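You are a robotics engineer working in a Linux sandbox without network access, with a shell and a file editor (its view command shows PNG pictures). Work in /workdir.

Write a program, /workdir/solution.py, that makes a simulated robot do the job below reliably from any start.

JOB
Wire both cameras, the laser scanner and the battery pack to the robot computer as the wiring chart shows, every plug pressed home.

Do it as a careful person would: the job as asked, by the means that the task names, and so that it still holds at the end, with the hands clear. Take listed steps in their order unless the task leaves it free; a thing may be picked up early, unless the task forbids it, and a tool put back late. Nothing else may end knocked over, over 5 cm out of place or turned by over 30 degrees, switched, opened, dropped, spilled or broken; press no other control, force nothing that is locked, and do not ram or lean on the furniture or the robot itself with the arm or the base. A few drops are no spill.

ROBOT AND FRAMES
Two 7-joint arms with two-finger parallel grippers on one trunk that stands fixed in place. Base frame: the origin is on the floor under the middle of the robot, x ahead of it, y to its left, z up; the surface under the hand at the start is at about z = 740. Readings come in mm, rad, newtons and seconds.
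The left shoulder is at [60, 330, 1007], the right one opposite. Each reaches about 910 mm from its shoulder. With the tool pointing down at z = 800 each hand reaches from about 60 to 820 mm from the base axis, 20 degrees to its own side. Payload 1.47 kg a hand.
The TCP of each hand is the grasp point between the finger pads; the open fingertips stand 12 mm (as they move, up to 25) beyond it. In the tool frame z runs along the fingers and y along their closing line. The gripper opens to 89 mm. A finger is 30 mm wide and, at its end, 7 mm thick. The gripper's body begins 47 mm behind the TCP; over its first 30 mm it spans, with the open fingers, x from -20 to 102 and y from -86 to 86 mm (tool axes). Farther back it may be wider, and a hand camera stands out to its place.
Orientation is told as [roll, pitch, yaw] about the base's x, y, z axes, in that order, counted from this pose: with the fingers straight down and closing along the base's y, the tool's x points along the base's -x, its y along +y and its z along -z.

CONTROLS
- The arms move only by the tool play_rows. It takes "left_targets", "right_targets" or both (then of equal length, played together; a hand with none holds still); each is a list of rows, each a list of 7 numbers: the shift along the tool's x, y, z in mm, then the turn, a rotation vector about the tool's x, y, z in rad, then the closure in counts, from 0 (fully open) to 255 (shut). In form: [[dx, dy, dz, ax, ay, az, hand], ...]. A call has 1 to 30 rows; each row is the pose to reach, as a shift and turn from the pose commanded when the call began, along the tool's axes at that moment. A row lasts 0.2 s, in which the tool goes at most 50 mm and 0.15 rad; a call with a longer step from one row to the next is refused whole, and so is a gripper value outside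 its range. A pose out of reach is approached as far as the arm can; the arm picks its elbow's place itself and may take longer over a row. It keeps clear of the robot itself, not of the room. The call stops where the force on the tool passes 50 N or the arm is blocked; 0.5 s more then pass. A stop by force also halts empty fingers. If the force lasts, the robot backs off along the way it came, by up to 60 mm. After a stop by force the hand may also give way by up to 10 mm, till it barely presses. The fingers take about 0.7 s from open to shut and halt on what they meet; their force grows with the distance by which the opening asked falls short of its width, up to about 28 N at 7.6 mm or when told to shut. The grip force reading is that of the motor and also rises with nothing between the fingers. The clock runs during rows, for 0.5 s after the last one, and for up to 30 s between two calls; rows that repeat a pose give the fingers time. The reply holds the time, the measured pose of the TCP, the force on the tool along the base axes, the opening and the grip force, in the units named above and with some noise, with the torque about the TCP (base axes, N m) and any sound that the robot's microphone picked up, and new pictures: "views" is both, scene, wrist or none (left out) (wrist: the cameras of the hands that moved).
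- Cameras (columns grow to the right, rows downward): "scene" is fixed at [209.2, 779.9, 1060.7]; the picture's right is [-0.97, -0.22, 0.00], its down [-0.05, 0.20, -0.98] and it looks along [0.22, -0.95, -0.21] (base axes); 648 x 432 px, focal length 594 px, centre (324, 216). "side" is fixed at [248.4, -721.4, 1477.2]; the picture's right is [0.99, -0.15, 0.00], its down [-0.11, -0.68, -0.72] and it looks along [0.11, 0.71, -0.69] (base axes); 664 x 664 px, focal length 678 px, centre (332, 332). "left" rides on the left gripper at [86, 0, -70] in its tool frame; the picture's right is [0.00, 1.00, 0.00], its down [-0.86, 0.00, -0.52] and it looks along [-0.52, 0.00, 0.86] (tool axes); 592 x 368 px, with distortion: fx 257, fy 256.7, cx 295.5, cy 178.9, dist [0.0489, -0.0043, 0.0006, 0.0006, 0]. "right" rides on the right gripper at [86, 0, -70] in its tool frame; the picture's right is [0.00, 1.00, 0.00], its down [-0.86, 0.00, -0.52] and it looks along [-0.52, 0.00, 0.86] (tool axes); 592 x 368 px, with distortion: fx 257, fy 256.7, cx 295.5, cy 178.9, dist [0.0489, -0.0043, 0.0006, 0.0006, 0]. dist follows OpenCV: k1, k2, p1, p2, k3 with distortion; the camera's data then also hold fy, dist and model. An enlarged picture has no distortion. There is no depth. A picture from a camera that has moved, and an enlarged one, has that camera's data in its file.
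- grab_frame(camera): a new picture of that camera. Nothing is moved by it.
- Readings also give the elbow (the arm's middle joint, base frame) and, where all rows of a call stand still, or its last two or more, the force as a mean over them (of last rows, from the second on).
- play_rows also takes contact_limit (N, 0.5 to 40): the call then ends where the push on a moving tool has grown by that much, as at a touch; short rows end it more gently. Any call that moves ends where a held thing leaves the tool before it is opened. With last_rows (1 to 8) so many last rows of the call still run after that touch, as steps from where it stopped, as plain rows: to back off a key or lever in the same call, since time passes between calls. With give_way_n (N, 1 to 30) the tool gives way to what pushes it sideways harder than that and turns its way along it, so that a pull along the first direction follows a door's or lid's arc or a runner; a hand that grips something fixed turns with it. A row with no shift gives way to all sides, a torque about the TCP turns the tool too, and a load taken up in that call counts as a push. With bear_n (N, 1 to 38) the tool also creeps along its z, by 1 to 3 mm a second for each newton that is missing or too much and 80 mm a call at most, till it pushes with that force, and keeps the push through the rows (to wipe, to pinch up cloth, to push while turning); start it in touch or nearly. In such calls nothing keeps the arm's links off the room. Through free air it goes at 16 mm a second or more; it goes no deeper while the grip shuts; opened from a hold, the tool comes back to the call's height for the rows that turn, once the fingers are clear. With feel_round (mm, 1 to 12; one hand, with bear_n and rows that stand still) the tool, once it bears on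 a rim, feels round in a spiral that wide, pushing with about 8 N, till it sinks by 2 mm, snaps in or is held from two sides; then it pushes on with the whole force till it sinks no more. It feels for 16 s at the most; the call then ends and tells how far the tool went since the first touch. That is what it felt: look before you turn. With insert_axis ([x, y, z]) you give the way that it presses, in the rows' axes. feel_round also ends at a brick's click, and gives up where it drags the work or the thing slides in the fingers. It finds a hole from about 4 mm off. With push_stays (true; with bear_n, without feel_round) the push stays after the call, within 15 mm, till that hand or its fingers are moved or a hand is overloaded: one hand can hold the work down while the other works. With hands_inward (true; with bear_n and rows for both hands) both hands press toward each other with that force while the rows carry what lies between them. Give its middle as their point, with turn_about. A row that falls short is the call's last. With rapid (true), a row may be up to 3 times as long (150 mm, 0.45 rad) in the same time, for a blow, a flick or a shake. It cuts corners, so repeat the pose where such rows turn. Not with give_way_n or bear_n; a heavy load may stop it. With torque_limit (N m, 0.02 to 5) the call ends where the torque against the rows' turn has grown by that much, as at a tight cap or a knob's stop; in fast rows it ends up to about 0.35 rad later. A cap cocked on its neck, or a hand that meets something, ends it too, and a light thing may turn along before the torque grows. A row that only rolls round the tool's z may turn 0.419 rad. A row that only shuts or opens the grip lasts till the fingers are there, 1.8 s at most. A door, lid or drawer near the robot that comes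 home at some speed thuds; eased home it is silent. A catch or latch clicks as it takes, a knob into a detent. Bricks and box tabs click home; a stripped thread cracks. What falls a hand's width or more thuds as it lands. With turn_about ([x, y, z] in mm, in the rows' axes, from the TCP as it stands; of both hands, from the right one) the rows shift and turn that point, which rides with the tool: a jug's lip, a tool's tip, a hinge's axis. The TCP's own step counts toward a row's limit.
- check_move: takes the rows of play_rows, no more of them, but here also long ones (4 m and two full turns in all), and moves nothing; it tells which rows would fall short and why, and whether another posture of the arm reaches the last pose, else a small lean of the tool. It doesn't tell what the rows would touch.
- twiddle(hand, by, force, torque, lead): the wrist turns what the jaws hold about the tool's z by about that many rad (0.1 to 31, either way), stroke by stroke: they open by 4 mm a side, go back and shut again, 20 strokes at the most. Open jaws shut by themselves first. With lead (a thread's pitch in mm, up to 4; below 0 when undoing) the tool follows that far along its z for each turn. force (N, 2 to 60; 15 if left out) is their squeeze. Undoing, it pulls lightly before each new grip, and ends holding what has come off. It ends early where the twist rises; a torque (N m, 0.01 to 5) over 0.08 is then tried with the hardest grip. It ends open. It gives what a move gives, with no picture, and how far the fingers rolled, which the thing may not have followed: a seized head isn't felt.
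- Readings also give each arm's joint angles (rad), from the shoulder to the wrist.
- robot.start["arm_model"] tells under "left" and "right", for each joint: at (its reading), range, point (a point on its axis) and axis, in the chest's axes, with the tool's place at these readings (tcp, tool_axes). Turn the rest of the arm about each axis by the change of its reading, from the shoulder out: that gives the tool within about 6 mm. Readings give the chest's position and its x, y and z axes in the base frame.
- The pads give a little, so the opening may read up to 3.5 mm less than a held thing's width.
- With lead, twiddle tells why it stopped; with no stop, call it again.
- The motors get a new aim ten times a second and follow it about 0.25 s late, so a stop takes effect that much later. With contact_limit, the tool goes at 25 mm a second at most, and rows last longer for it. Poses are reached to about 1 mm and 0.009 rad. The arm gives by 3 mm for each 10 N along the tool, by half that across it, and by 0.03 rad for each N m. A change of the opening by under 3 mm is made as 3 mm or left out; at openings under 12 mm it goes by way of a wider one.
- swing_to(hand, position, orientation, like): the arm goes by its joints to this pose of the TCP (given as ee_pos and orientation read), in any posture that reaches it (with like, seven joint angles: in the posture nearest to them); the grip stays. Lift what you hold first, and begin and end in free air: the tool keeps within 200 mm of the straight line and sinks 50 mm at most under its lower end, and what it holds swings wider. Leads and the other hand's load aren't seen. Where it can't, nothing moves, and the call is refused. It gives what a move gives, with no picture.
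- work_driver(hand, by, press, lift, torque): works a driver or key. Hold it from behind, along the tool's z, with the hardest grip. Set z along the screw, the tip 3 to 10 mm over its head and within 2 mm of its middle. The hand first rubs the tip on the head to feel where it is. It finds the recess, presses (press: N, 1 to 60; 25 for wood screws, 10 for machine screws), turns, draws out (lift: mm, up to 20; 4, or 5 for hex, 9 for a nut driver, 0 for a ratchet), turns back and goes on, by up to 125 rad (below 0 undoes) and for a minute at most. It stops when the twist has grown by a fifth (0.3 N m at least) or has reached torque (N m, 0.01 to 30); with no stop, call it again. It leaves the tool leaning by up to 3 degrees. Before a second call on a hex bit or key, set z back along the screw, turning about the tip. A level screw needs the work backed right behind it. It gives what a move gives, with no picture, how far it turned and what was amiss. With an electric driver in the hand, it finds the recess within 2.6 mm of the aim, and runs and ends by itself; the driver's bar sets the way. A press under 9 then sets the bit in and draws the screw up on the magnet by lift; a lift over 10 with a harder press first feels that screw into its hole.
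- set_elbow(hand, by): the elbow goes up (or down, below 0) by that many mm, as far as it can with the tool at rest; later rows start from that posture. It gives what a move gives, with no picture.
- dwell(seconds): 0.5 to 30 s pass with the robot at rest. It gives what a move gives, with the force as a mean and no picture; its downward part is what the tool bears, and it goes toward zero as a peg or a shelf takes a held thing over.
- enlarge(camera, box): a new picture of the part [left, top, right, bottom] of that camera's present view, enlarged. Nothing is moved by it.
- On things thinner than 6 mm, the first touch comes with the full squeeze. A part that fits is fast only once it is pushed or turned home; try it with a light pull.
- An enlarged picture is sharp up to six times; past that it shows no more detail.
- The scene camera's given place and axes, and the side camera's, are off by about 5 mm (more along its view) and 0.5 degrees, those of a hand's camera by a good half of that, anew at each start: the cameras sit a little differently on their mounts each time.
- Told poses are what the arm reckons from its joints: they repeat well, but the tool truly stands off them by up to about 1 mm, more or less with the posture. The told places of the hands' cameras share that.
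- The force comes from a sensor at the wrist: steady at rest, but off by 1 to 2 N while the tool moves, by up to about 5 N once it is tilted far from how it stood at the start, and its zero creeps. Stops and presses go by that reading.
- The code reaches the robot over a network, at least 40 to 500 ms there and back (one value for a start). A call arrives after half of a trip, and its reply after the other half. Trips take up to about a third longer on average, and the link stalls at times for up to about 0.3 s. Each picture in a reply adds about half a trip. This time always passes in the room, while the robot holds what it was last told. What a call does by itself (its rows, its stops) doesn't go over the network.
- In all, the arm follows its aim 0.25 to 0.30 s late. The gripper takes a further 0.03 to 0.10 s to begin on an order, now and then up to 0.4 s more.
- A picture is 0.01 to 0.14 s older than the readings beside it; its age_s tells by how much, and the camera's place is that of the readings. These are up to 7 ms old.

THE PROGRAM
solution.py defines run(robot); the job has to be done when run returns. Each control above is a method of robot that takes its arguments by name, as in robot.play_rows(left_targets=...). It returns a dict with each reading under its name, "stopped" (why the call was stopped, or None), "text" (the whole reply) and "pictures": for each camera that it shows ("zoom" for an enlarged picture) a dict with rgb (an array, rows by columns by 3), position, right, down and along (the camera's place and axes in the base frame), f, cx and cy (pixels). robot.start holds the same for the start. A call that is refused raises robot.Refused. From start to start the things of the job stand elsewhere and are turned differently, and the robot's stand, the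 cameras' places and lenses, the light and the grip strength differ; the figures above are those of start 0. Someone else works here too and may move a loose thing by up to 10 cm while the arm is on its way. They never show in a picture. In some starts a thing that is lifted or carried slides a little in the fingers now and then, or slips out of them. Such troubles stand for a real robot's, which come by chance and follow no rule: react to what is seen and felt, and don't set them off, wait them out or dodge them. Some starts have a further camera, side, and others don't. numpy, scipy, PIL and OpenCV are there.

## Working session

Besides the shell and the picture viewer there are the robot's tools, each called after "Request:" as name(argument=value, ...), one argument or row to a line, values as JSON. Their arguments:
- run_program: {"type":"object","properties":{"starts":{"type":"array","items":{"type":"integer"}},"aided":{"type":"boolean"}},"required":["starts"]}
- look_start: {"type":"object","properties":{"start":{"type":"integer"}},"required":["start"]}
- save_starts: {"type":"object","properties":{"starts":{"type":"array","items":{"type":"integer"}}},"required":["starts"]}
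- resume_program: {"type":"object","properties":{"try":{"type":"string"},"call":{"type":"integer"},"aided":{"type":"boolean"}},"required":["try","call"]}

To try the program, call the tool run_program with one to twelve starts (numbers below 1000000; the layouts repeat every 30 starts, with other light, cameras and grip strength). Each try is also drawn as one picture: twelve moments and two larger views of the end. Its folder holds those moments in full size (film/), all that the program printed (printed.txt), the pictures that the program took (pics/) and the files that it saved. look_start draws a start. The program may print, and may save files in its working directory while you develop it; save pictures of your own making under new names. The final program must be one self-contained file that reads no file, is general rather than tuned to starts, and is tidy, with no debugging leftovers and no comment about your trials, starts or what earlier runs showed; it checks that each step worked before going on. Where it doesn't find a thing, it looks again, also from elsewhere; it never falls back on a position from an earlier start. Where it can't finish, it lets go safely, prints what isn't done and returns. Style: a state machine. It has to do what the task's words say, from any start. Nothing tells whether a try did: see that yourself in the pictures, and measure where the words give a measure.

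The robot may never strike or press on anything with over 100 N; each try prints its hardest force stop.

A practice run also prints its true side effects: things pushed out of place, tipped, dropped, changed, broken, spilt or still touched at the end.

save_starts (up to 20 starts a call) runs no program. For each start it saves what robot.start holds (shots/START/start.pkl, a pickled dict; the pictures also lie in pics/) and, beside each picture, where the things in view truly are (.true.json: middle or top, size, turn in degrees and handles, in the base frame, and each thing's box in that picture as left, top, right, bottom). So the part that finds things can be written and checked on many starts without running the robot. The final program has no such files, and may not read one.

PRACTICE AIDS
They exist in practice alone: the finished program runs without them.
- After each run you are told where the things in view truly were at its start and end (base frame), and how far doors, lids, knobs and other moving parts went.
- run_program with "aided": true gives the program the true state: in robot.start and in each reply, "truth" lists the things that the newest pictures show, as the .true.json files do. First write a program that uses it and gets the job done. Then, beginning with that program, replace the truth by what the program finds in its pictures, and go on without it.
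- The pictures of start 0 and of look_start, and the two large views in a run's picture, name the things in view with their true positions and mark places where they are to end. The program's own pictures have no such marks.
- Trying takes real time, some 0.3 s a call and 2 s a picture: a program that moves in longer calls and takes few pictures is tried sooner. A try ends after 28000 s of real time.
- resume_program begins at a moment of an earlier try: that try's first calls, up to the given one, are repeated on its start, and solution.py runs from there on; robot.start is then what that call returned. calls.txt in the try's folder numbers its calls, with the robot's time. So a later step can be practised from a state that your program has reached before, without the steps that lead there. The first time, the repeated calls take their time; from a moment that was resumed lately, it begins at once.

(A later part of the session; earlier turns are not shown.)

```bash
cd /workdir && cat dev/show.sh; dev/show.sh 018 51 | cut -c1-220 | head -230
```

```text
#!/bin/bash
# show.sh run starts...
r=$1; shift
for s in "$@"; do echo "=== $s"; grep -v '^    #' /workdir/runs/${r}_start$s/log.txt | grep -v '^ held\|^ close\|^ sockets\|^/workdir\|^ entry' | sed 's/ cpu.*//; s/ p\[[^]]*\] lean.*//; s/  */ /g; s/\[ /[/g; s/ \]/]/g' | sed '/^ plug/s/ true-est\[[^]]*\]//; /^ standing/s/ true-est\[[^]]*\]//; s/ back_out / MISS /; s/ release SNAP/ SNAP/' | cut -c1-160; done
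=== 51
UPPER ['red', 'green', 'orange', 'purple'] of 4
 plug red p[-67.8 -150.2 745.6] d[7 -100 -1] roll2 [0.96, 0.97] d003
 plug red p[-85.5 140.7 746.5] d[-6 100 0] roll-2 [0.92, 0.94] d005
#37 TASK red 12 V right y-150 plan19.6 grasp13.8 (-1, 80)
 plug green p[-136.3 -127. 745.7] d[9 -100 1] roll1 [0.89, 0.91] d007
 plug green p[-152.4 203.7 746.9] d[-1 100 2] roll-0 [0.82, 0.87] d009
#41 TASK green LASER right y204 plan6.8 grasp1.1 (1, 45)
 press 1 SNAP at [-0.9 0.1 2.7] 2.7@2 3.7@3 4.3@6 7.1@6 7.7@8 8.4@11 8.7@13 13.4@10 end [-0.1 0.4] [-1.6 -2.1]
 plug green p[-119. -97.3 748.8] d[-74 -66 -9] roll91 [0.88, 0.86] d014
#80 TASK green NET right y-97 plan16.9 grasp8.3 (1, 45)
!! carry: the right arm finds no way
#95 DONE lay_down
 plug green p[-189.2 174.8 745.5] d[-61 79 0] roll0 [0.26, 0.57] d018
#105 TASK green NET right y175 plan4.4 grasp1.2 (1, 55)
 press 1 SNAP at [-0.2 -0.4 2.8] 2.8@2 4.3@4 5.5@6 7.7@5 8.7@8 9.6@12 9.8@12 14.1@11 end [-0.3 0.2] [-1.3 -1.9]
UPPER ['red', 'orange', 'purple'] of 3
 plug red p[-67.9 -150.8 745.2] d[7 -100 -1] roll2 [0.92, 0.91] d023
 plug red p[-85.6 140.1 745.7] d[-6 100 0] roll-2 [0.51, 0.66] d025
#145 TASK red 12 V right y-151 plan19.6 grasp13.8 (-1, 80)
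 plug orange p[-132.4 -255.1 744.] d[14 -99 1] roll-0 [0.94, 0.91] d027
 plug orange p[-185. 112.7 744.8] d[-14 99 0] roll-0 [0.47, 0.63] d029
#149 TASK orange CAM B right y-255 plan6.3 grasp0.1 (-1, 72)
 press 1 SNAP at [-0.3 -0.4 2.4] 1.3@4 2.1@6 2.4@10 3.8@11 4.7@14 8.6@11 end [0.1 0.4] [-1.9 -1.9]
 plug orange p[-197.7 142.6 744.6] d[-100 0 0] roll-1 [0.82, 0.84] d034
#190 TASK orange LEFT right y143 plan19.5 grasp0.7 (-1, 80)
 press 1 SNAP at [0.1 0.2 2.7] 0.2@4 1.0@6 1.3@8 2.4@9 3.1@11 3.5@13 6.5@9 end [0.5 0.4] [-2.5 -3.4]
UPPER ['red', 'purple'] of 2
 plug red p[-68.2 -150.1 744.8] d[7 -100 0] roll2 [0.61, 0.46] d039
 plug red p[-86.2 140.9 745.9] d[-6 100 0] roll-2 [0.08, 0.25] d041
#232 TASK red 12 V right y-150 plan20.0 grasp13.8 (-1, 80)
 plug purple p[-180.7 -286.3 743.2] d[17 -98 5] roll7 [0.58, 0.57] d043
 plug purple p[-247.4 119.4 745.1] d[-17 99 4] roll3 [0.12, 0.34] d045
#236 TASK purple RIGHT right y-286 plan11.3 grasp2.9 (1, 45)
 press 1 SNAP at [-0.2 -0.1 2.5] 2.1@4 2.6@6 3.8@8 4.4@10 5.1@14 9.4@11 end [0.2 -0.] [-0.6 -0.4]
 plug purple p[-60.7 107.4 745.] d[0 100 1] roll0 [0.24, 0.41] d050
#277 TASK purple NONE
 plug purple p[-60.4 106.5 745.2] d[-1 100 2] roll4 [0.47, 0.77] d052
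#291 TASK purple NONE
#291 TASK purple None right y91 plan12.4 grasp6.8 ()
#291 DONE search
!! fetch: the fingers did not shut on the purple lead
 plug purple p[-60.3 106.6 745.2] d[0 100 1] roll-0 [0.69, 0.79] d054
#308 TASK purple NONE
 plug purple p[-60.6 106.4 745.3] d[-1 100 3] roll4 [0.44, 0.62] d056
#321 TASK purple NONE
#321 TASK purple NONE
!! search: the purple lead cannot be taken anywhere
 plug purple p[-60.6 106.5 744.8] d[0 100 1] roll-0 [0.55, 0.69] d058
#326 TASK purple NONE
 plug purple p[-60.4 106.2 744.9] d[-1 100 2] roll5 [0.51, 0.81] d060
#339 TASK purple NONE
#339 TASK purple NONE
!! search: the purple lead cannot be taken anywhere
 plug purple p[-60.8 106.9 744.9] d[0 100 1] roll0 [0.78, 0.85] d062
#344 TASK purple NONE
 plug purple p[-60.2 106.4 745.] d[-1 100 3] roll5 [0.52, 0.78] d064
#357 TASK purple NONE
#357 TASK purple NONE
!! search: the purple lead cannot be taken anywhere
 plug red p[-67.9 -150.2 745.4] d[7 -100 -1] roll3 [0.8, 0.72] d066
 plug red p[-86.1 140.6 746.5] d[-6 100 1] roll-2 [0.57, 0.71] d068
#364 TASK red 12 V right y141 plan5.3 grasp0.9 (-1, 72)
 fail d070 [[0.93]] true-est[0.4 -0.9 0.2]
!! approach: there is no room to take the red plug from here
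 plug red p[-67.8 -150.9 744.9] d[7 -100 0] roll2 [0.77, 0.69] d071
 plug red p[-85.8 140.1 745.5] d[-6 100 0] roll-2 [0.54, 0.68] d073
#382 TASK red 12 V right y140 plan6.6 grasp3.7 (-1, 80)
 fail d075 [[0.92]] true-est[0.1 -0.4 0.2]
!! approach: there is no room to take the red plug from here
 plug red p[-68.1 -150.8 745.2] d[7 -100 0] roll2 [0.96, 0.97] d076
 plug red p[-85.9 140.3 745.8] d[-6 100 0] roll-2 [0.78, 0.85] d078
#398 TASK red BATT right y-151 plan22.2 grasp13.8 (-1, 80)
 plug red p[-67.8 -150.2 745.1] d[6 -100 1] roll-2 [0.58, 0.71] d080
 plug red p[-85.7 139.8 746.1] d[-7 99 8] roll13 [0.6, 0.66] d082
#414 TASK red BATT right y-150 plan21.9 grasp13.8 (-1, 80)
#414 TASK red None left y-150 plan10.7 grasp5.8 ()
#414 DONE search
#422 DONE fetch
#427 DONE lay_down
 plug red p[-169.4 -76.4 745.3] d[-86 -50 0] roll-2 [0.85, 0.86] d084
 plug red p[-85.9 159.1 745.4] d[-37 93 1] roll-3 [0.32, 0.49] d086
#438 TASK red BATT right y159 plan8.2 grasp3.7 (-1, 80)
 press 1 SNAP at [-0.2 -0.1 2.7] 1.9@3 3.2@6 4.6@8 5.6@12 6.4@15 10.0@12 end [0.4 0.1] [-0.5 -1.5]
 plug red p[-125.3 -153.3 745.4] d[-84 55 0] roll-1 [0.91, 0.76] d091
#475 TASK red 12 V right y-153 plan26.7 grasp21.4 (-1, 80)
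 plug red p[-125.7 -153.1 744.7] d[-84 55 0] roll-1 [0.8, 0.82] d093
#489 TASK red 12 V right y-153 plan27.4 grasp21.4 (-1, 80)
#489 TASK red None right y-153 plan1.5 grasp0.0 ()
#489 DONE search
#497 DONE fetch
#500 DONE lay_down
 plug red p[-149.2 -96.5 745.3] d[-76 65 0] roll-1 [0.93, 0.89] d095
#510 TASK red 12 V right y-97 plan5.2 grasp0.9 (-1, 72)
 press 1 SNAP at [-0.1 0. 3.2] 1.5@5 2.4@5 2.8@8 4.4@10 5.2@13 9.5@9 end [0.6 -0.2] [-2.7 -1.5]
 plug purple p[-59.5 117.7 744.9] d[0 100 1] roll-0 [0.75, 0.82] d100
#549 TASK purple NONE
 plug purple p[-60.2 117.4 745.2] d[-2 100 1] roll135 [0.63, 0.47] d102
#563 TASK purple NONE
#563 TASK purple None right y103 plan9.9 grasp4.8 ()
#563 DONE search
!! fetch: the fingers did not shut on the purple lead
 plug purple p[-59.9 118.1 744.8] d[0 100 1] roll0 [0.47, 0.64] d104
#580 TASK purple NONE
 plug purple p[-60. 117.5 744.6] d[-1 100 2] roll4 [0.45, 0.59] d106
#594 TASK purple NONE
#594 TASK purple NONE
!! search: the purple lead cannot be taken anywhere
 plug purple p[-59.7 118.1 744.4] d[0 100 1] roll-0 [0.23, 0.41] d108
#599 TASK purple NONE
 plug purple p[-59.8 117.4 744.9] d[-1 100 2] roll4 [0.45, 0.65] d110
#612 TASK purple NONE
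#612 TASK purple NONE
!! search: the purple lead cannot be taken anywhere
 standing red [-0. 0.9 -0.7] [0.73, 0.62] d112
 standing red [-0.7 0.4 -0.4] [0.88, 0.76] d114
 standing green [-0.6 0.3 -0.7] [0.98, 0.86] d116
 standing green [-0.5 0.1 -0.4] [0.84, 0.88] d118
 standing orange [-0.4 0.2 -0.5] [0.89, 0.78] d120
 standing orange [-0.4 -0.1 -0.2] [0.57, 0.77] d122
 standing purple [-0.2 0.6 -1.2] [0.69, 0.5] d124
INSPECT home ['12 V', 'BATT', 'CAM B', 'LASER', 'LEFT', 'NET', 'RIGHT']
!! Not done: no plug is home in CAM A
real 1010
```

View /workdir/runs/018_start51/film.png

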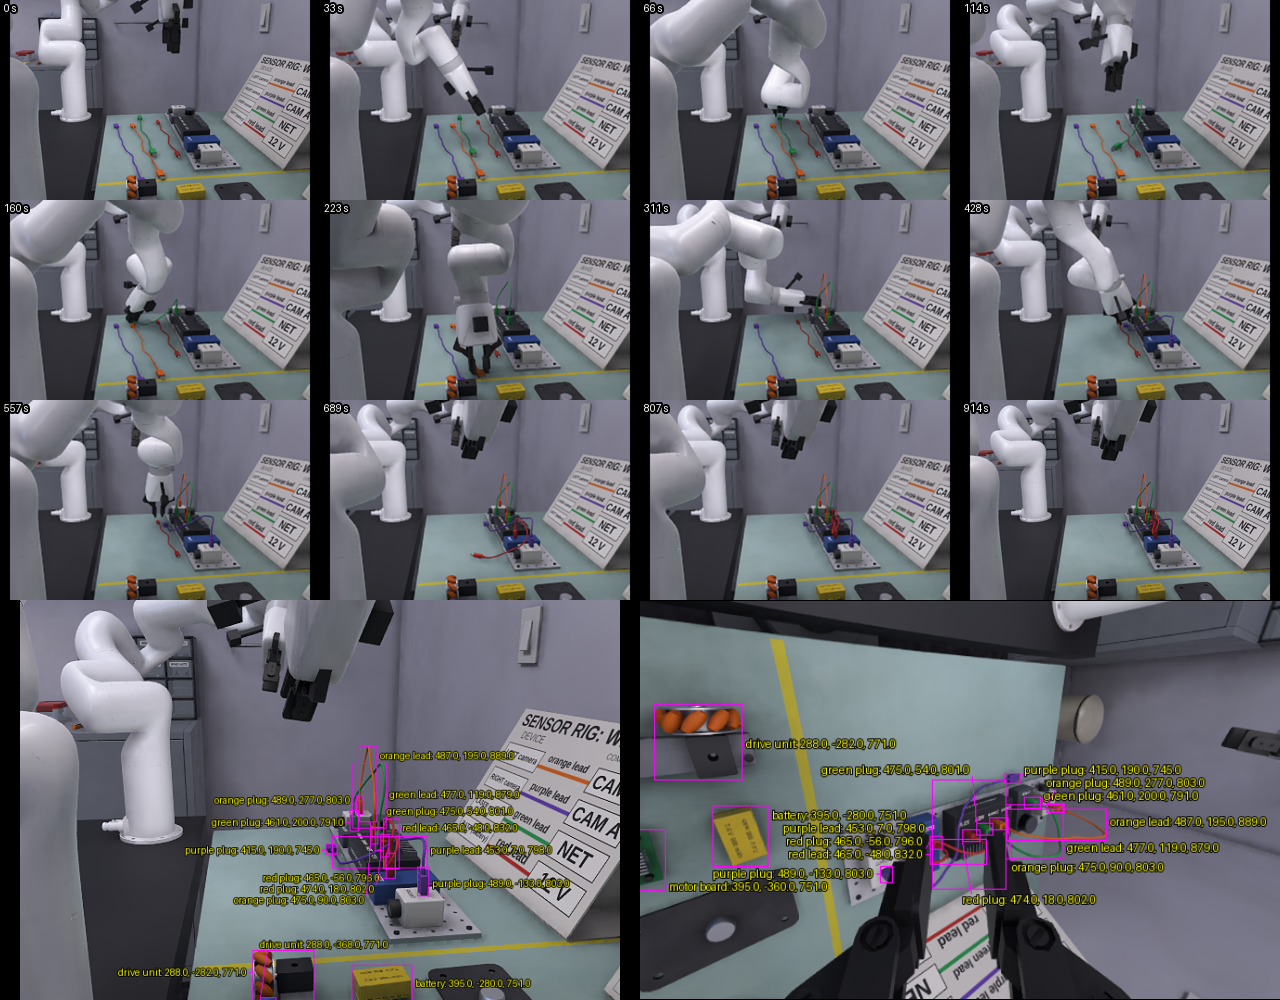

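```bash
cd /workdir && cat dev/seg.sh; sed -n 232,300p runs/018_start51/calls.txt | cut -c1-170; . dev/seg.sh; seg 018_start51 236 277 4
```

```text
seg () 
{ 
    awk -v a=$2 -v b=$3 '/^    #[0-9]/{n=substr($1,2)+0} n>=a&&n<=b' runs/$1/log.txt | grep -v '# off' | sed 's/  */ /g; s/\[ /[/g; s/ \]/]/g' | cut -c1-${4:-200}
}
232 330.4 s enlarge
233 332.9 s enlarge
234 333.4 s enlarge
235 334.2 s enlarge
236 334.6 s enlarge
237 339.0 s play_rows
238 340.8 s swing_to
239 342.6 s swing_to
240 344.8 s play_rows
241 345.1 s enlarge
242 347.0 s play_rows
243 349.1 s play_rows
244 350.7 s play_rows
245 352.9 s play_rows
246 353.1 s enlarge
247 355.2 s swing_to
248 357.1 s swing_to
249 358.9 s swing_to
250 360.5 s play_rows
251 360.7 s enlarge
252 362.1 s play_rows
253 362.4 s enlarge
254 364.1 s play_rows
255 365.5 s play_rows
256 367.3 s play_rows
257 368.8 s play_rows
258 370.2 s play_rows
259 371.6 s play_rows
260 373.0 s play_rows
261 374.4 s play_rows
262 375.6 s play_rows
263 377.0 s play_rows
264 379.6 s play_rows
265 381.6 s swing_to
266 383.3 s swing_to
267 385.1 s swing_to
268 386.8 s swing_to
269 388.6 s swing_to
270 390.3 s swing_to
271 392.1 s swing_to
272 393.9 s swing_to
273 394.2 s enlarge
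274 395.6 s dwell
275 395.9 s enlarge
276 396.4 s enlarge
277 396.9 s enlarge
278 399.5 s swing_to
279 401.3 s swing_to
280 403.0 s swing_to
281 404.7 s swing_to
282 406.2 s swing_to
283 407.5 s dwell
284 407.8 s enlarge
285 408.2 s enlarge
286 408.8 s enlarge
287 409.2 s enlarge
288 411.8 s swing_to
289 413.6 s swing_to
290 415.3 s swing_to
291 417.0 s swing_to
292 420.6 s play_rows
293 422.1 s swing_to
294 423.8 s swing_to
295 426.0 s swing_to
296 428.2 s play_rows
297 430.0 s play_rows
298 431.8 s play_rows
299 433.2 s play_rows
300 435.8 s play_rows
 #23
 #23
 #23
 #24
 clo
 #24
 #24
 #24
 #24
 hel
 #24
 #24
 #24
 #25
 soc
 ent
 #25
 hel
 #25
 #25
 #25
 #25
 #25
 #25
 #26
 #26
 pre
 #26
 #26
 #26
 #26
 #26
 #26
 #26
 #26
 #27
 #27
 #27
 plu
#277
```

```bash
cd /workdir && cat src/g_plan.py
```

```text
# ---------------------------------------------------------------- planning

# What stands on the bench, from the rig's origin: x from, to, y from, to, top.
BLOCKS = (
    (-42, 85, -250, 250, 746), (-36, 51, -76, 76, 788), (28, 52, -63, 63, 802),
    (-40, 58, 103, 153, 778), (16, 56, 108, 148, 806), (-40, 58, -152, -104, 782),
    (-16, 37, 184, 226, 788), (-33, -16, 193, 217, 779), (-16, 37, -226, -184, 788), (-33, -16, -217, -193, 779),
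    (-260, 150, -420, -316, 804), (-260, 150, -700, -420, 860),
)
ARCH_TOP = 900  # of a cord between its two sockets


class Ground:
    """A map of how high things stand on the bench."""

    def __init__(self, origin, filled=()):
        self.origin, self.corner = origin, origin[:2] + [-450, -700]
        self.heights = np.full((800, 1300), BENCH, np.float32)
        seats = [SOCKETS[name][0] for name in filled]
        self.build(self.heights, BLOCKS)
        self.build(self.heights, [(x - 3, x + 3, y - 5, y + 5, z + 28) for x, y, z in seats])
        self.build(self.heights, [(x - 2, x + 2, y - 1, y + 1, z + 50) for x, y, z in seats])
        chart = BENCH + np.minimum(1.4 * (np.arange(800) - 450 - 85), 275)
        self.heights = np.maximum(self.heights, np.float32(chart[:, None]))
        self.with_arches = self.heights.copy()
        spans = [sorted(SOCKETS[name][0][1] for name in lead.sockets)
                 for lead in LEADS if any(name in filled for name in lead.sockets)]
        self.build(self.with_arches, [(-14, 60, low - 17, high + 17, ARCH_TOP) for low, high in spans])

    @staticmethod
    def build(heights, blocks):
        for x0, x1, y0, y1, top in blocks:
            block = heights[x0 + 447:x1 + 454, max(y0 + 697, 0):y1 + 704]
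            block[:] = np.maximum(block, top)

    def cells(self, points):
        cells = np.clip(np.int32(points[..., :2] - self.corner + 0.5), 0, np.array(self.heights.shape) - 1)
        return cells[..., 0], cells[..., 1]

    def add_cords(self, view, leads):
        """Take in those of the leads that a view from above shows lying on the bench in front of the rig."""
        radius = THICK * abs(view.scale(view.on_level(view.size / 2, BENCH)))
        front = self.heights[90:410, 380:1000]
        cord_pixels, plug_pixels = (view.project(level_grid(self.corner[0] + np.arange(90, 410),
                                                            self.corner[1] + np.arange(380, 1000), BENCH + z))
                                    for z in (2.5, 7))
        for lead in leads:
            girth = girth_map(view, lead)
            plugs = cv2.distanceTransform(np.uint8(girth < radius), cv2.DIST_L2, 5) < radius
            front[:] = np.maximum(front, BENCH + 4.5 * (sample(girth, cord_pixels) > 0.7))
            front[:] = np.maximum(front, BENCH + 2 * lead.half[2] * (sample(np.float32(plugs), plug_pixels) > 0.5))

    def headroom(self, points):
        return points[..., 2] - self.heights[self.cells(points)]

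    def clearances(self, p, R, gap):
        """The room under the hand at each pose: to what stands there, and to the cords that arch over it."""
        skin, spare = hand_skin(round(gap))
        points = p[..., None, :] + skin @ np.swapaxes(R, -1, -2)
        cells = self.cells(points)
        return [(points[..., 2] - spare - heights[cells]).min(-1) for heights in (self.heights, self.with_arches)]

    def clearance(self, p, R, gap):
        return self.clearances(p, R, gap)[0]

    def crowding(self, p, R):
        """A cost for places at which the hand's body is in among the arching cords, where it may catch."""
        points = p[..., None, :] + BODY_SKIN @ R.T
        return short(max((points[..., 2] - self.with_arches[self.cells(points)]).min(), -55), -5, 11)


@dataclass
class Grasp:
    tool: Pose
    back: np.ndarray  # the way from which the hand comes
    gap: float        # the opening with which it comes
    cost: float
    style: tuple = ()
    onward: list = ()  # the options for where it goes from here

    def path(self):
        """Places of the tool: high above, looking at the plug, at the plug, and lifted."""
        look = self.tool.p + 32 * self.back
        return np.array([[*look[:2], max(look[2] + 50, TRAVEL_LEVEL)], look, self.tool.p,
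                         [*self.tool.p[:2], max(look[2], CARRY_LEVEL)]])

    def hindrance(self, ground):
        """A cost for what is in the hand's way; infinite if there is no room."""
        high, look, low, lifted = self.path()
        way = np.vstack([np.linspace(high, look, 8), np.linspace(look, low, 6), np.linspace(low, lifted, 10)])
        room = ground.clearance(way, self.tool.R, self.gap).min()
        return ground.crowding(way, self.tool.R) if room > -0.25 else np.inf


TRAVEL_LEVEL, CARRY_LEVEL = 910.0, 850.0
WORST_TOLL = 25.0
PINCH_GAP = 24.0

# How the hand may stand to a plug: with its camera over the tip (1) or over the cord (-1),
# the angle in degrees between fingers and plug, and how much less that is liked.
STYLES = {(1, 35): 0.5, (1, 45): 0.0, (1, 55): 0.0, (1, 63): 1.0, (-1, 62): 1.0, (-1, 72): 0.0, (-1, 80): 0.7}
CANTS = np.radians([0, -10, 10, -20, 20, -32, 32, -45, 45])


def grasps(lead, plug, ground):
    """The ways to take a plug, the best first.

    The hand leans back over the cord and takes the plug's body with one corner of its
    fingers, so that they end behind the body's front and the plug can go home.
    """
    plug, found = unrolled(lead, plug), []
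    for quarter, style, cant in itertools.product(range(4), STYLES, CANTS):
        frame = rolled(plug, quarter * np.pi / 2 + cant)
        if frame.R[2, 2] < -0.2 or abs(cant) > 0.6 and not lead.keyless:
            continue
        flip, lean = style[0], np.radians(style[1])
        R = frame.R @ turn((np.pi / 2 + lean) * EY) @ turn((flip + 1) * np.pi / 2 * EZ)
        half_height = lead.half[1 if quarter % 2 else 2]
        gap = span(lead, plug.R, R[:, 1]) + 8
        ahead = lead.half[0] - 3 - FINGER_WIDTH * np.sin(lean)
        depths = np.arange(-half_height - 3, half_height - 3, 0.4)
        places = frame.apply([[ahead, 0, depth] for depth in depths]) - R @ [-flip * FINGER_WIDTH / 2, 0, FINGER_END]
        free = ground.clearance(places, R, gap) > -0.2
        if not free.any():
            continue
        grasp = Grasp(Pose(places[free.argmax()], R), frame.R[:, 2], gap, 0, style)
        area, spread = pad_touch(lead, grasp.tool.inverse() * plug)
        grasp.cost = STYLES[style] + short(area, 36, 7) + short(spread, 4.3, 1.0) + grasp.hindrance(ground)
        grasp.cost += (cant / 0.6) ** 2 if lead.keyless else (cant / 0.25) ** 2 + 1.5 * (quarter % 2)
        if np.isfinite(grasp.cost):
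            found.append(grasp)
    return sorted(found, key=lambda grasp: grasp.cost)


def pad_touch(lead, held):
    """The area in which a pad touches a plug that is held so, and how far it spreads from its middle.

    The larger both are, the less the plug can twist or get away.
    """
    way = unit(held.R[:, 0] * [1, 0, 1])
    across = np.cross(way, EY)
    half_height = lead.half[1] if abs(across @ held.R[:, 1]) > 0.7 else lead.half[2]
    flat = np.array([lead.half[0] - 1, half_height - lead.rounding, 0])
    points = held.p + space_grid(-flat, flat - 0.5, 1) @ [way, across, EY]
    touch = points[(np.abs(points[:, 0]) < FINGER_WIDTH / 2) & (points[:, 2] < FINGER_END - 2)]
    return len(touch), np.linalg.norm(touch - touch.mean(0), axis=1).mean() if len(touch) else 0.0


@dataclass
class Entry:
    """One way to hold a plug over its socket."""
    heading: float
    tool: Pose  # with the plug home
    cost: float

    def away(self):
        return -unit(self.tool.R[:, 2] * [1, 1, 0])

    def path(self):
        """Places of the tool: on the way in, over the socket, with the plug home, and drawn away."""
        return self.tool.p + np.array([[45, 50], [0, 45], [0, 0], [50, 20], [60, 70]]) @ [self.away(), EZ]


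def entries(lead, held, socket, ground):
    """The ways to bring a plug, held so in the tool's frame, home into a socket."""
    found = []
    for heading in np.arange(0, 2 * np.pi, np.pi / (6 if lead.keyless else 1)):
        entry = Entry(heading, seated(lead, socket, heading) * held.inverse(), 0)
        path = entry.path() + 4 * EZ
        way = np.vstack([np.linspace(a, b, 5) for a, b in zip(path, path[1:])])
        room = ground.clearance(way, entry.tool.R, span(lead, held.R, EY) + 4).min()
        if room > 0 and entry.away()[0] < 0.6:
            entry.cost = short(room, 5, 3) + 2 * (1 + entry.away()[0]) ** 2 + ground.crowding(way, entry.tool.R)
            found.append(entry)
    return sorted(found, key=lambda entry: entry.cost)[:5]


def fit_for(lead, plug, options, socket, ground):
    """Of the grasps, the best of each style with which the plug can go into a socket."""
    found = []
    for grasp in options:
        if sum(other.style == grasp.style for other in found) < 2 and grasp.cost < options[0].cost + 25:
            onward = entries(lead, squared(lead, grasp.tool.inverse() * plug), socket, ground)[:3]
            found += [replace(grasp, onward=onward)] if onward else []
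    return found


@dataclass
class Rest:
    """One way to lay down what is held."""
    tool: Pose
    cost: float = 0.0

    def path(self):
        return np.array([[*self.tool.p[:2], max(self.tool.p[2] + 30, CARRY_LEVEL)], self.tool.p])


def rests(lead, held, anchor, reach, ground):
    """The ways to lay a spot of a lead, held so in the tool's frame, about so far in front of an anchor.

    It is best laid clear of other cords and of the rig.  A plug held by its broad sides is tipped to fall flat.
    """
    way = unit(held.R[:, 0] * [1, 0, 1])
    up = unit(way[2] * way - EZ)
    level = Pose(held.p, np.stack([way, np.cross(up, way), up], 1))
    tips = (0.9, -0.9) if abs(held.R[1, 2]) > 0.6 and not lead.keyless else (0,)
    found = []
    for bearing, more, tip in itertools.product(np.radians(range(-45, 46, 15)), (0, 16, -16), tips):
        outward = turn((np.pi + bearing) * EZ)
        spot = Pose([*(anchor + (reach + more) * outward[:, 0])[:2], BENCH + 10], outward)
        rest = rolled(spot, tip) * level.inverse()
        lift = max(3 - ground.clearance(rest.p, rest.R, PINCH_GAP), 0)
        cluttered = ground.headroom(spot.apply(space_grid([-24, -20, 0], [16, 20, 0], 2))) < 9
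        x, y, _ = spot.p - ground.origin
        if lift < 25 and abs(y) < 255:
            cost = (bearing / 0.45) ** 2 + (more / 20) ** 2 + (lift / 12) ** 2 + short(-x, min(reach, 150), 15)
            found.append(Rest(rest.shifted(lift * EZ), cost + 4 * cluttered.any() + 9 * cluttered.mean()))
    return sorted(found, key=lambda rest: rest.cost)[:5]


def pinches(lead, spot, radius, anchor, reach, ground):
    """The ways to take a spot of a lead, which is that thick, from above and lay it in front of an anchor."""
    found = []
    flat = pointing(unit(spot.R[:, 0] * [1, 1, 0] + 1e-3 * EX))
    for flip, tilt, cant in itertools.product((0, np.pi), (0, -0.4, 0.4), (0, -0.35, 0.35)):
        R = flat @ turn([cant, 0, 0]) @ turn([0, tilt, 0]) @ TOOL_DOWN @ turn(flip * EZ)
        bites = np.arange(11, 3.4, -0.5)
        places = spot.p + (bites[:, None] - radius - FINGER_END) * R[:, 2]
        free = ground.clearance(places, R, PINCH_GAP) > 0.3
        grasp = Grasp(Pose(places[free.argmax()], R), -R[:, 2], PINCH_GAP, 0)
        grasp.cost = 6 * (tilt ** 2 + cant ** 2) + short(bites[free.argmax()], 9, 2) + grasp.hindrance(ground)
        if free.any() and np.isfinite(grasp.cost):
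            found.append(grasp)
    found = [replace(grasp, onward=rests(lead, grasp.tool.inverse() * spot, anchor, reach, ground))
             for grasp in sorted(found, key=lambda grasp: grasp.cost)[:6]]
    return [grasp for grasp in found if grasp.onward]


def natural_reach(lead):
    """How far from a plug that is home the lead's other plug lies when the cord is at ease."""
    return 0.7 * lead.length - 15


def trailing_cost(lead, plug, others, name, rig):
    """How badly a lead's other plug will lie once the first is in the named socket.

    It lies best when the cord has drawn it a little way after it, clear of the rig and not far from its own
    socket.  If it has to be carried round the first plug, the cord is twisted.  A plug that is carried toward
    the other pushes that ahead of it, which must not go off the bench.
    """
    if not others:
        return 0.0
    socket, onward = rig.socket(name), rig.socket(lead.port if name == lead.device else lead.device)
    way = (others[0].p - socket) * [1, 1, 0]
    apart, natural = np.linalg.norm(way), natural_reach(lead)
    ends = socket + way * min(1, (natural + 15) / apart)
    cost = short(apart - natural, 20, 14) + short(natural - apart, -60, 110)
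    cost += short(others[0].R[:, 0] @ unit(way), 0.7, 0.2) + short(rig.origin[0] - ends[0], 85, 16)
    cost += short(-abs(ends[1] - onward[1]), -140, 70)
    cost += 4 * (not lead.keyless and unit(way)[1] * np.sign(onward[1] - socket[1]) < -0.5)
    pushed = others[0].p[1] + 0.5 * (socket[1] - plug.p[1]) - rig.origin[1]
    return cost + short(-abs(pushed + 10), -255, 12)


def travel(a, b):
    """A cost for the swing between each of the postures a and each of b."""
    change = np.abs(a[:, None] - b)
    return 0.25 * change.max(2) ** 2 + 0.2 * change.sum(2)


def distinct(costs, keys, most):
    """The numbers of the cheapest few whose keys differ from each other."""
    picked = []
    for k in np.argsort(costs)[:400]:
        if len(picked) < most and np.isfinite(costs[k]) and (np.abs(keys[picked] - keys[k]).max(1) > 0.35).all():
            picked.append(k)
    return picked


@dataclass
class Plan:
    cost: float
    option: object
    postures: np.ndarray


class Planner:
    """Picks postures for one arm while the other stands still."""

    def __init__(self, hands, hand, ground):
        other = HANDS[1 - HANDS.index(hand)]
        centres, radii = hands.arms[other].balls(hands.joints(other)[None])
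        self.arm, self.now, self.ground, self.others = hands.arms[hand], hands.joints(hand), ground, (centres[0], radii)
        self.hubs = hands.hubs[hand]

    def toll(self, stops, leash):
        """The cost of a swing.  With a plug in the hand, leash is a place and how far from it the tool may go."""
        between = np.vstack([np.linspace(a, b, 5)[1:] for a, b in zip(stops, stops[1:])])
        p, R, _, _ = self.arm.forward(between)
        room, room_to_arches = self.ground.clearances(p, R, 30)
        cost = self.arm.strain(between, self.ground, self.others, nimble=False)
        cost += short(room, 25, 8) + short(room, 8, 0.8) + short(np.maximum(room_to_arches, -10), 25, 9)
        turning = angle_between(R[1:], R[:-1]).sum()
        if leash is None:
            return cost.max() + turning ** 2 / 20 + 0.2 * len(stops)
        cost += short(leash[1] - np.linalg.norm(p - leash[0], axis=1), 0, 12)
        ends = p[[0, -1], 2]
        cost += short(ends.max() + 20 - p[:, 2], 0, 25) + short(p[:, 2], ends.min() - 10, 15)
        return cost.max() + turning ** 2 / 5

    def route(self, start, goal, leash=None):
        """The cost of the best swing between two postures, and the postures after the first."""
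        found = [(self.toll(stops, leash), stops[1:]) for stops in self.arm.swings(start, goal)]
        return min(found, key=lambda route: route[0])

    def detour(self, goal):
        """Like route, for the empty hand from here, by way of another posture if that is much better."""
        found = [self.route(self.now, goal)]
        for hub in self.hubs if found[0][0] > 10 else ():
            there, on = self.route(self.now, hub), self.route(hub, goal)
            found.append((max(there[0], on[0]) + 4, np.vstack([there[1], on[1]])))
        return min(found, key=lambda route: route[0])

    def postures(self, options):
        R, paths = np.array([o.tool.R for o in options]), np.array([o.path() for o in options])
        which, first, last, cost = self.arm.postures(R, paths, self.ground, self.others, self.now)
        return which, first, last, cost + np.array([o.cost for o in options])[which]

    def plans(self, options, leash=None, worst_toll=WORST_TOLL):
        """Plans to reach one of the options from here, the best first."""
        if not options:
            return []
        which, first, _, cost = self.postures(options)
        cost = cost + travel(self.now[None], first)[0]
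        found = []
        for k in distinct(cost, first, 20):
            if len(found) < 3 or cost[k] + 1 < min(plan.cost for plan in found):
                toll, stops = self.route(self.now, first[k], leash) if leash else self.detour(first[k])
                if toll < worst_toll:
                    found.append(Plan(cost[k] + toll, options[which[k]], stops))
        return sorted(found, key=lambda plan: plan.cost)

    def grasp_plans(self, options, leash):
        """Like plans, for grasps, of which only those count from which the hand can go onward."""
        if not options:
            return []
        onward = [(k, entry) for k, grasp in enumerate(options) for entry in grasp.onward]
        which, first, lifted, cost = self.postures(options)
        way, over, _, then = self.postures([entry for _, entry in onward])
        cost = (cost + 0.3 * travel(self.now[None], first)[0])[:, None] + then + travel(lifted, over)
        cost[which[:, None] != np.array([k for k, _ in onward])[way]] = np.inf
        found = []
        for i in distinct(cost.min(1), first, 12) if cost.size else ():
            j = cost[i].argmin()
            if len(found) < 2 or cost[i, j] + 2 < min(plan.cost for plan in found):
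                carry = self.route(lifted[i], over[j], leash)[0]
                toll, stops = self.detour(first[i]) if carry < WORST_TOLL else (np.inf, None)
                if toll < WORST_TOLL:
                    found.append(Plan(cost[i, j] + 0.4 * toll + carry, options[which[i]], stops))
        return sorted(found, key=lambda plan: plan.cost)


@dataclass
class Stand:
    """A pose to go to and stay at."""
    tool: Pose
    cost: float = 0.0

    def path(self):
        return self.tool.p[None]


def watch_stand(origin, hand, nearer=0.0):
    """From where a hand sees all the leads and is out of the other's way."""
    side = SIDE[hand]
    place = origin + [-230 + 0.4 * nearer, side * (340 - nearer), 1130]
    return Stand(looking(place, origin + [-50, side * 30, BENCH], EX))


def search_stands(origin, hand):
    """From where a hand sees between the rig's parts and behind them."""
    side = SIDE[hand]
    return [Stand(looking(origin + [x, side * y, 1070], origin + [-50, side * 40, BENCH], EX), (x / 50) ** 2)
            for x in (0, -40, -80, -120) for y in (170, 220)]
```

```bash
cd /workdir && . dev/seg.sh; seg 018_start51 236 277 200; ls runs/018_start51/pics | sed -n 1,400p | awk -F_ '$1>=225 && $1<=290' | grep png | tr '\n' ' '; ls runs/018_start51 | head -150 | tr '\n' ' '
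```

```text
 #237 play_ r t339 p[315.7 -214.9 1063.4] q[-0.5 -0.6 0.3 2.4 0.7 1.8 2.8] F[0.8 0.6 0.7] M[-14. 9. 8.] gap24.7 
 #238 swing r t341 p[304. -206.1 987.3] q[0.2 -0.2 0.1 2.2 0.1 1.7 2.7] F[0.3 -0.3 -0.7] M[2. 9. -3.] gap24.7 
 #239 swing r t343 p[290.5 -196.8 910.3] q[1. -0.2 -0. 2.5 -0.5 1.5 2.6] F[-0.7 0.2 -1.5] M[-17. -9. 7.] gap24.7 
 #240 play_ r t345 p[291.4 -197.5 799.6] q[1. 0.1 -0. 2.6 -0.6 1.2 2.8] F[-0.9 0. -1.7] M[-20. -13. 9.] gap24.7 
 close p[-180.7 -287.2 744.8] d[16 -99 0] roll0 cost2.9 (1, 45) p[-4.4 0. 28.4] lean45.0 yaw0.0 roll0.0 [0.96] true-est[0.1 -0.5 0.] d047
 #242 play_ r t347 p[291.4 -197.5 782.4] q[0.9 0.2 -0. 2.6 -0.6 1.1 2.8] F[-1. -0.2 -1.4] M[-13. -12. 12.] gap24.7 
 #243 play_ r t349 p[291.1 -197.7 768.4] q[0.9 0.2 -0. 2.5 -0.6 1.1 2.8] F[-0.8 -0.6 -0.1] M[-18. -7. 7.] gap25.2 
 #244 play_ r t351 p[291.1 -197.6 768.5] q[0.9 0.2 -0. 2.5 -0.6 1.1 2.8] F[-0.9 0. -1.] M[-14. -11. 8.] gap17.2 
 #245 play_ r t353 p[290.8 -198.6 850.4] q[0.9 -0. 0. 2.5 -0.5 1.3 2.7] F[-1. 0.1 -1.9] M[-20. -13. 9.] gap17.2 
 held p[-4.1 -0. 29.2] lean45.2 yaw0.1 roll0.9 area 34 gap 17.2 [0.73] true-est[0.4 -0.4 0.1] d048
 #247 swing r t355 p[247.7 -35.6 791.2] q[0.9 0. 0. 2.6 0.1 0.6 2.7] F[0.1 -0.2 -0.5] M[3. 2. -2.] gap17.2 
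 #248 swing r t357 p[343.8 15.5 823.1] q[0.7 0.1 0.3 2.6 0.8 -0. 2.6] F[0.3 0.7 0.6] M[-15. 7. 1.] gap17.2 
 #249 swing r t359 p[420. -134.3 869.9] q[0.5 0.1 0.5 2.7 1.4 -0.7 2.7] F[-0.6 1.1 0.] M[-13. -2. -12.] gap17.2 
 #250 play_ r t360 p[465.7 -132.9 865.2] q[0.5 0.2 0.4 2.6 1.3 -0.7 2.6] F[-0.8 1.1 0.3] M[-13. -1. -11.] gap17.2 
 sockets 1 origin [474.7 72.3 0.4] RIGHT[0.1 0. 0.2]
 entry head0 away [-1. -0.] cost0.0
 #252 play_ r t362 p[465.5 -133.1 845.4] q[0.5 0.3 0.4 2.6 1.2 -0.7 2.7] F[-0.6 1.1 0.4] M[-13. 1. -12.] gap17.2 
 held p[-4.2 -0.1 29.1] lean45.1 yaw0.0 roll0.9 area 34 gap 17.2 [0.76] true-est[-0.1 -0.2 -0.4] d049
 #254 play_ r t364 p[465.4 -132.7 838.9] q[0.5 0.3 0.4 2.6 1.1 -0.8 2.7] F[-0.6 1.1 0.2] M[-13. -1. -10.] gap17.2 
 #255 play_ r t366 p[465.4 -133. 831.4] q[0.5 0.3 0.4 2.6 1.1 -0.8 2.8] F[-0.6 1.2 0.3] M[-15. 1. -12.] gap17.2 
 #256 play_ r t367 p[465. -133.1 826.7] q[0.4 0.3 0.4 2.6 1.1 -0.8 2.8] F[0.3 0.6 4.1] M[-13. -10. -10.] gap17.2 
 #257 play_ r t369 p[465.3 -133.3 826.1] q[0.4 0.3 0.4 2.6 1. -0.8 2.8] F[0.3 1.6 5.8] M[-12. -16. -11.] gap17.2 
 #258 play_ r t370 p[465.1 -133.4 824.8] q[0.4 0.4 0.4 2.6 1. -0.8 2.8] F[-0.6 1. 8.1] M[-13. -17. -12.] gap17.2 
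 #259 play_ r t372 p[464.9 -133.4 824.1] q[0.4 0.4 0.4 2.6 1. -0.8 2.8] F[0.5 1.8 9.9] M[-10. -27. -10.] gap17.2 
 #260 play_ r t373 p[464.7 -133.4 823.3] q[0.4 0.4 0.4 2.6 1. -0.8 2.9] F[-0.2 1. 14.4] M[-10. -32. -9.] gap17.2 
 #261 play_ r t374 p[464.3 -133.2 819.1] q[0.4 0.4 0.4 2.6 1. -0.8 2.9] F[0. 1.6 11.1] M[-16. -24. -11.] gap16.9 heard: snap
 press 1 release SNAP at [-0.2 -0.1 2.5] 2.1@4 2.6@6 3.8@8 4.4@10 5.1@14 9.4@11 end [0.2 -0.] [-0.6 -0.4]
 #262 play_ r t376 p[464.3 -133.2 819.1] q[0.4 0.4 0.4 2.6 1. -0.8 2.9] F[-0.3 1.5 1.2] M[-17. -2. -12.] gap16.9 
 #263 play_ r t377 p[464.2 -133.2 819.1] q[0.4 0.4 0.4 2.6 1. -0.8 2.9] F[-0.7 1. 0.4] M[-12. -1. -10.] gap22.1 
 #264 play_ r t380 p[403.7 -134.2 888.9] q[0.5 0. 0.6 2.7 1.5 -0.7 2.6] F[-0.7 1. 0.2] M[-12. -4. -9.] gap22.1 
 #265 swing r t382 p[404.5 42.8 927.8] q[0.5 0. 0.6 2.5 1.2 -0.3 1.9] F[0.1 0.6 0.9] M[-17. 11. -5.] gap22.1 
 #266 swing r t383 p[360.4 160.3 986.1] q[0.5 0. 0.6 2.3 0.7 0.1 1.3] F[0.4 1.1 1.3] M[-25. 13. -1.] gap22.1 
 #267 swing r t385 p[319.2 202.3 1033.1] q[0.5 0. 0.6 2.1 0.4 0.4 0.6] F[0.5 0.8 0.9] M[-19. 8. 2.] gap22.1 
 #268 swing r t387 p[321.3 183.3 1072.1] q[0.5 -0. 0.6 1.9 0. 0.8 -0.] F[0.2 0.8 0.4] M[-14. 5. -1.] gap22.1 
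 #269 swing r t389 p[390.1 31.6 1059.1] q[0.7 -0.2 0.1 2. 0.2 1. 0.7] F[0.4 0. 0.5] M[-4. 8. 1.] gap22.1 
 #270 swing r t390 p[389.4 -93.7 1053.7] q[0.3 -0.3 0.1 2.1 0.4 1.3 1.4] F[0.5 0.1 0.6] M[-5. 7. 2.] gap22.1 
 #271 swing r t392 p[353.6 -175.2 1056.1] q[-0.1 -0.5 0.2 2.2 0.5 1.5 2.1] F[0.4 0.1 0.5] M[-5. 6. 4.] gap22.1 
 #272 swing r t394 p[314.9 -214.7 1063.1] q[-0.5 -0.6 0.3 2.4 0.7 1.8 2.8] F[0.6 0.4 0.8] M[-14. 5. 6.] gap22.1 
 plug purple p[-60.7 107.4 745.] d[0 100 1] roll0 [0.24, 0.41] true-est[1.1 -0.1 -0.4] d050
#277 TASK purple NONE cpu0.3
225_zoom.png 231_zoom.png 236_zoom.png 240_zoom.png 243_zoom.png 264_zoom.png 267_zoom.png 268_zoom.png 269_zoom.png 270_zoom.png 271_zoom.png 272_zoom.png 273_zoom.png 274_zoom.png 275_zoom.png 280_zoom.png 286_zoom.png calls.txt d001_meet.jpg d002_meet.jpg d003_far.jpg d004_far.jpg d005_far.jpg d006_far.jpg d007_far.jpg d008_far.jpg d009_far.jpg d010_far.jpg d011_close.jpg d012_held.jpg d013_held.jpg d014_far.jpg d015_far.jpg d016_close.jpg d017_held.jpg d018_far.jpg d019_far.jpg d020_close.jpg d021_held.jpg d022_held.jpg d023_far.jpg d024_far.jpg d025_far.jpg d026_far.jpg d027_far.jpg d028_far.jpg d029_far.jpg d030_far.jpg d031_close.jpg d032_held.jpg d033_held.jpg d034_far.jpg d035_far.jpg d036_close.jpg d037_held.jpg d038_held.jpg d039_far.jpg d040_far.jpg d041_far.jpg d042_far.jpg d043_far.jpg d044_far.jpg d045_far.jpg d046_far.jpg d047_close.jpg d048_held.jpg d049_held.jpg d050_far.jpg d051_far.jpg d052_far.jpg d053_far.jpg d054_far.jpg d055_far.jpg d056_far.jpg d057_far.jpg d058_far.jpg d059_far.jpg d060_far.jpg d061_far.jpg d062_far.jpg d063_far.jpg d064_far.jpg d065_far.jpg d066_far.jpg d067_far.jpg d068_far.jpg d069_far.jpg d070_fail_approach.jpg d071_far.jpg d072_far.jpg d073_far.jpg d074_far.jpg d075_fail_approach.jpg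 d076_far.jpg d077_far.jpg d078_far.jpg d079_far.jpg d080_far.jpg d081_far.jpg d082_far.jpg d083_far.jpg d084_far.jpg d085_far.jpg d086_far.jpg d087_far.jpg d088_close.jpg d089_held.jpg d090_held.jpg d091_far.jpg d092_far.jpg d093_far.jpg d094_far.jpg d095_far.jpg d096_far.jpg d097_close.jpg d098_held.jpg d099_held.jpg d100_far.jpg d101_far.jpg d102_far.jpg d103_far.jpg d104_far.jpg d105_far.jpg d106_far.jpg d107_far.jpg d108_far.jpg d109_far.jpg d110_far.jpg d111_far.jpg d112_stand.jpg d113_stand.jpg d114_stand.jpg d115_stand.jpg d116_stand.jpg d117_stand.jpg d118_stand.jpg d119_stand.jpg d120_stand.jpg d121_stand.jpg d122_stand.jpg d123_stand.jpg d124_stand.jpg d125_stand.jpg film film.png k001_meet.pkl k002_meet.pkl k004_far.pkl k006_far.pkl k008_far.pkl k010_far.pkl k011_close.pkl k012_held.pkl k013_held.pkl k015_far.pkl k016_close.pkl k017_held.pkl k019_far.pkl k020_close.pkl k021_held.pkl k022_held.pkl k024_far.pkl k026_far.pkl k028_far.pkl k030_far.pkl k031_close.pkl k032_held.pkl 
```

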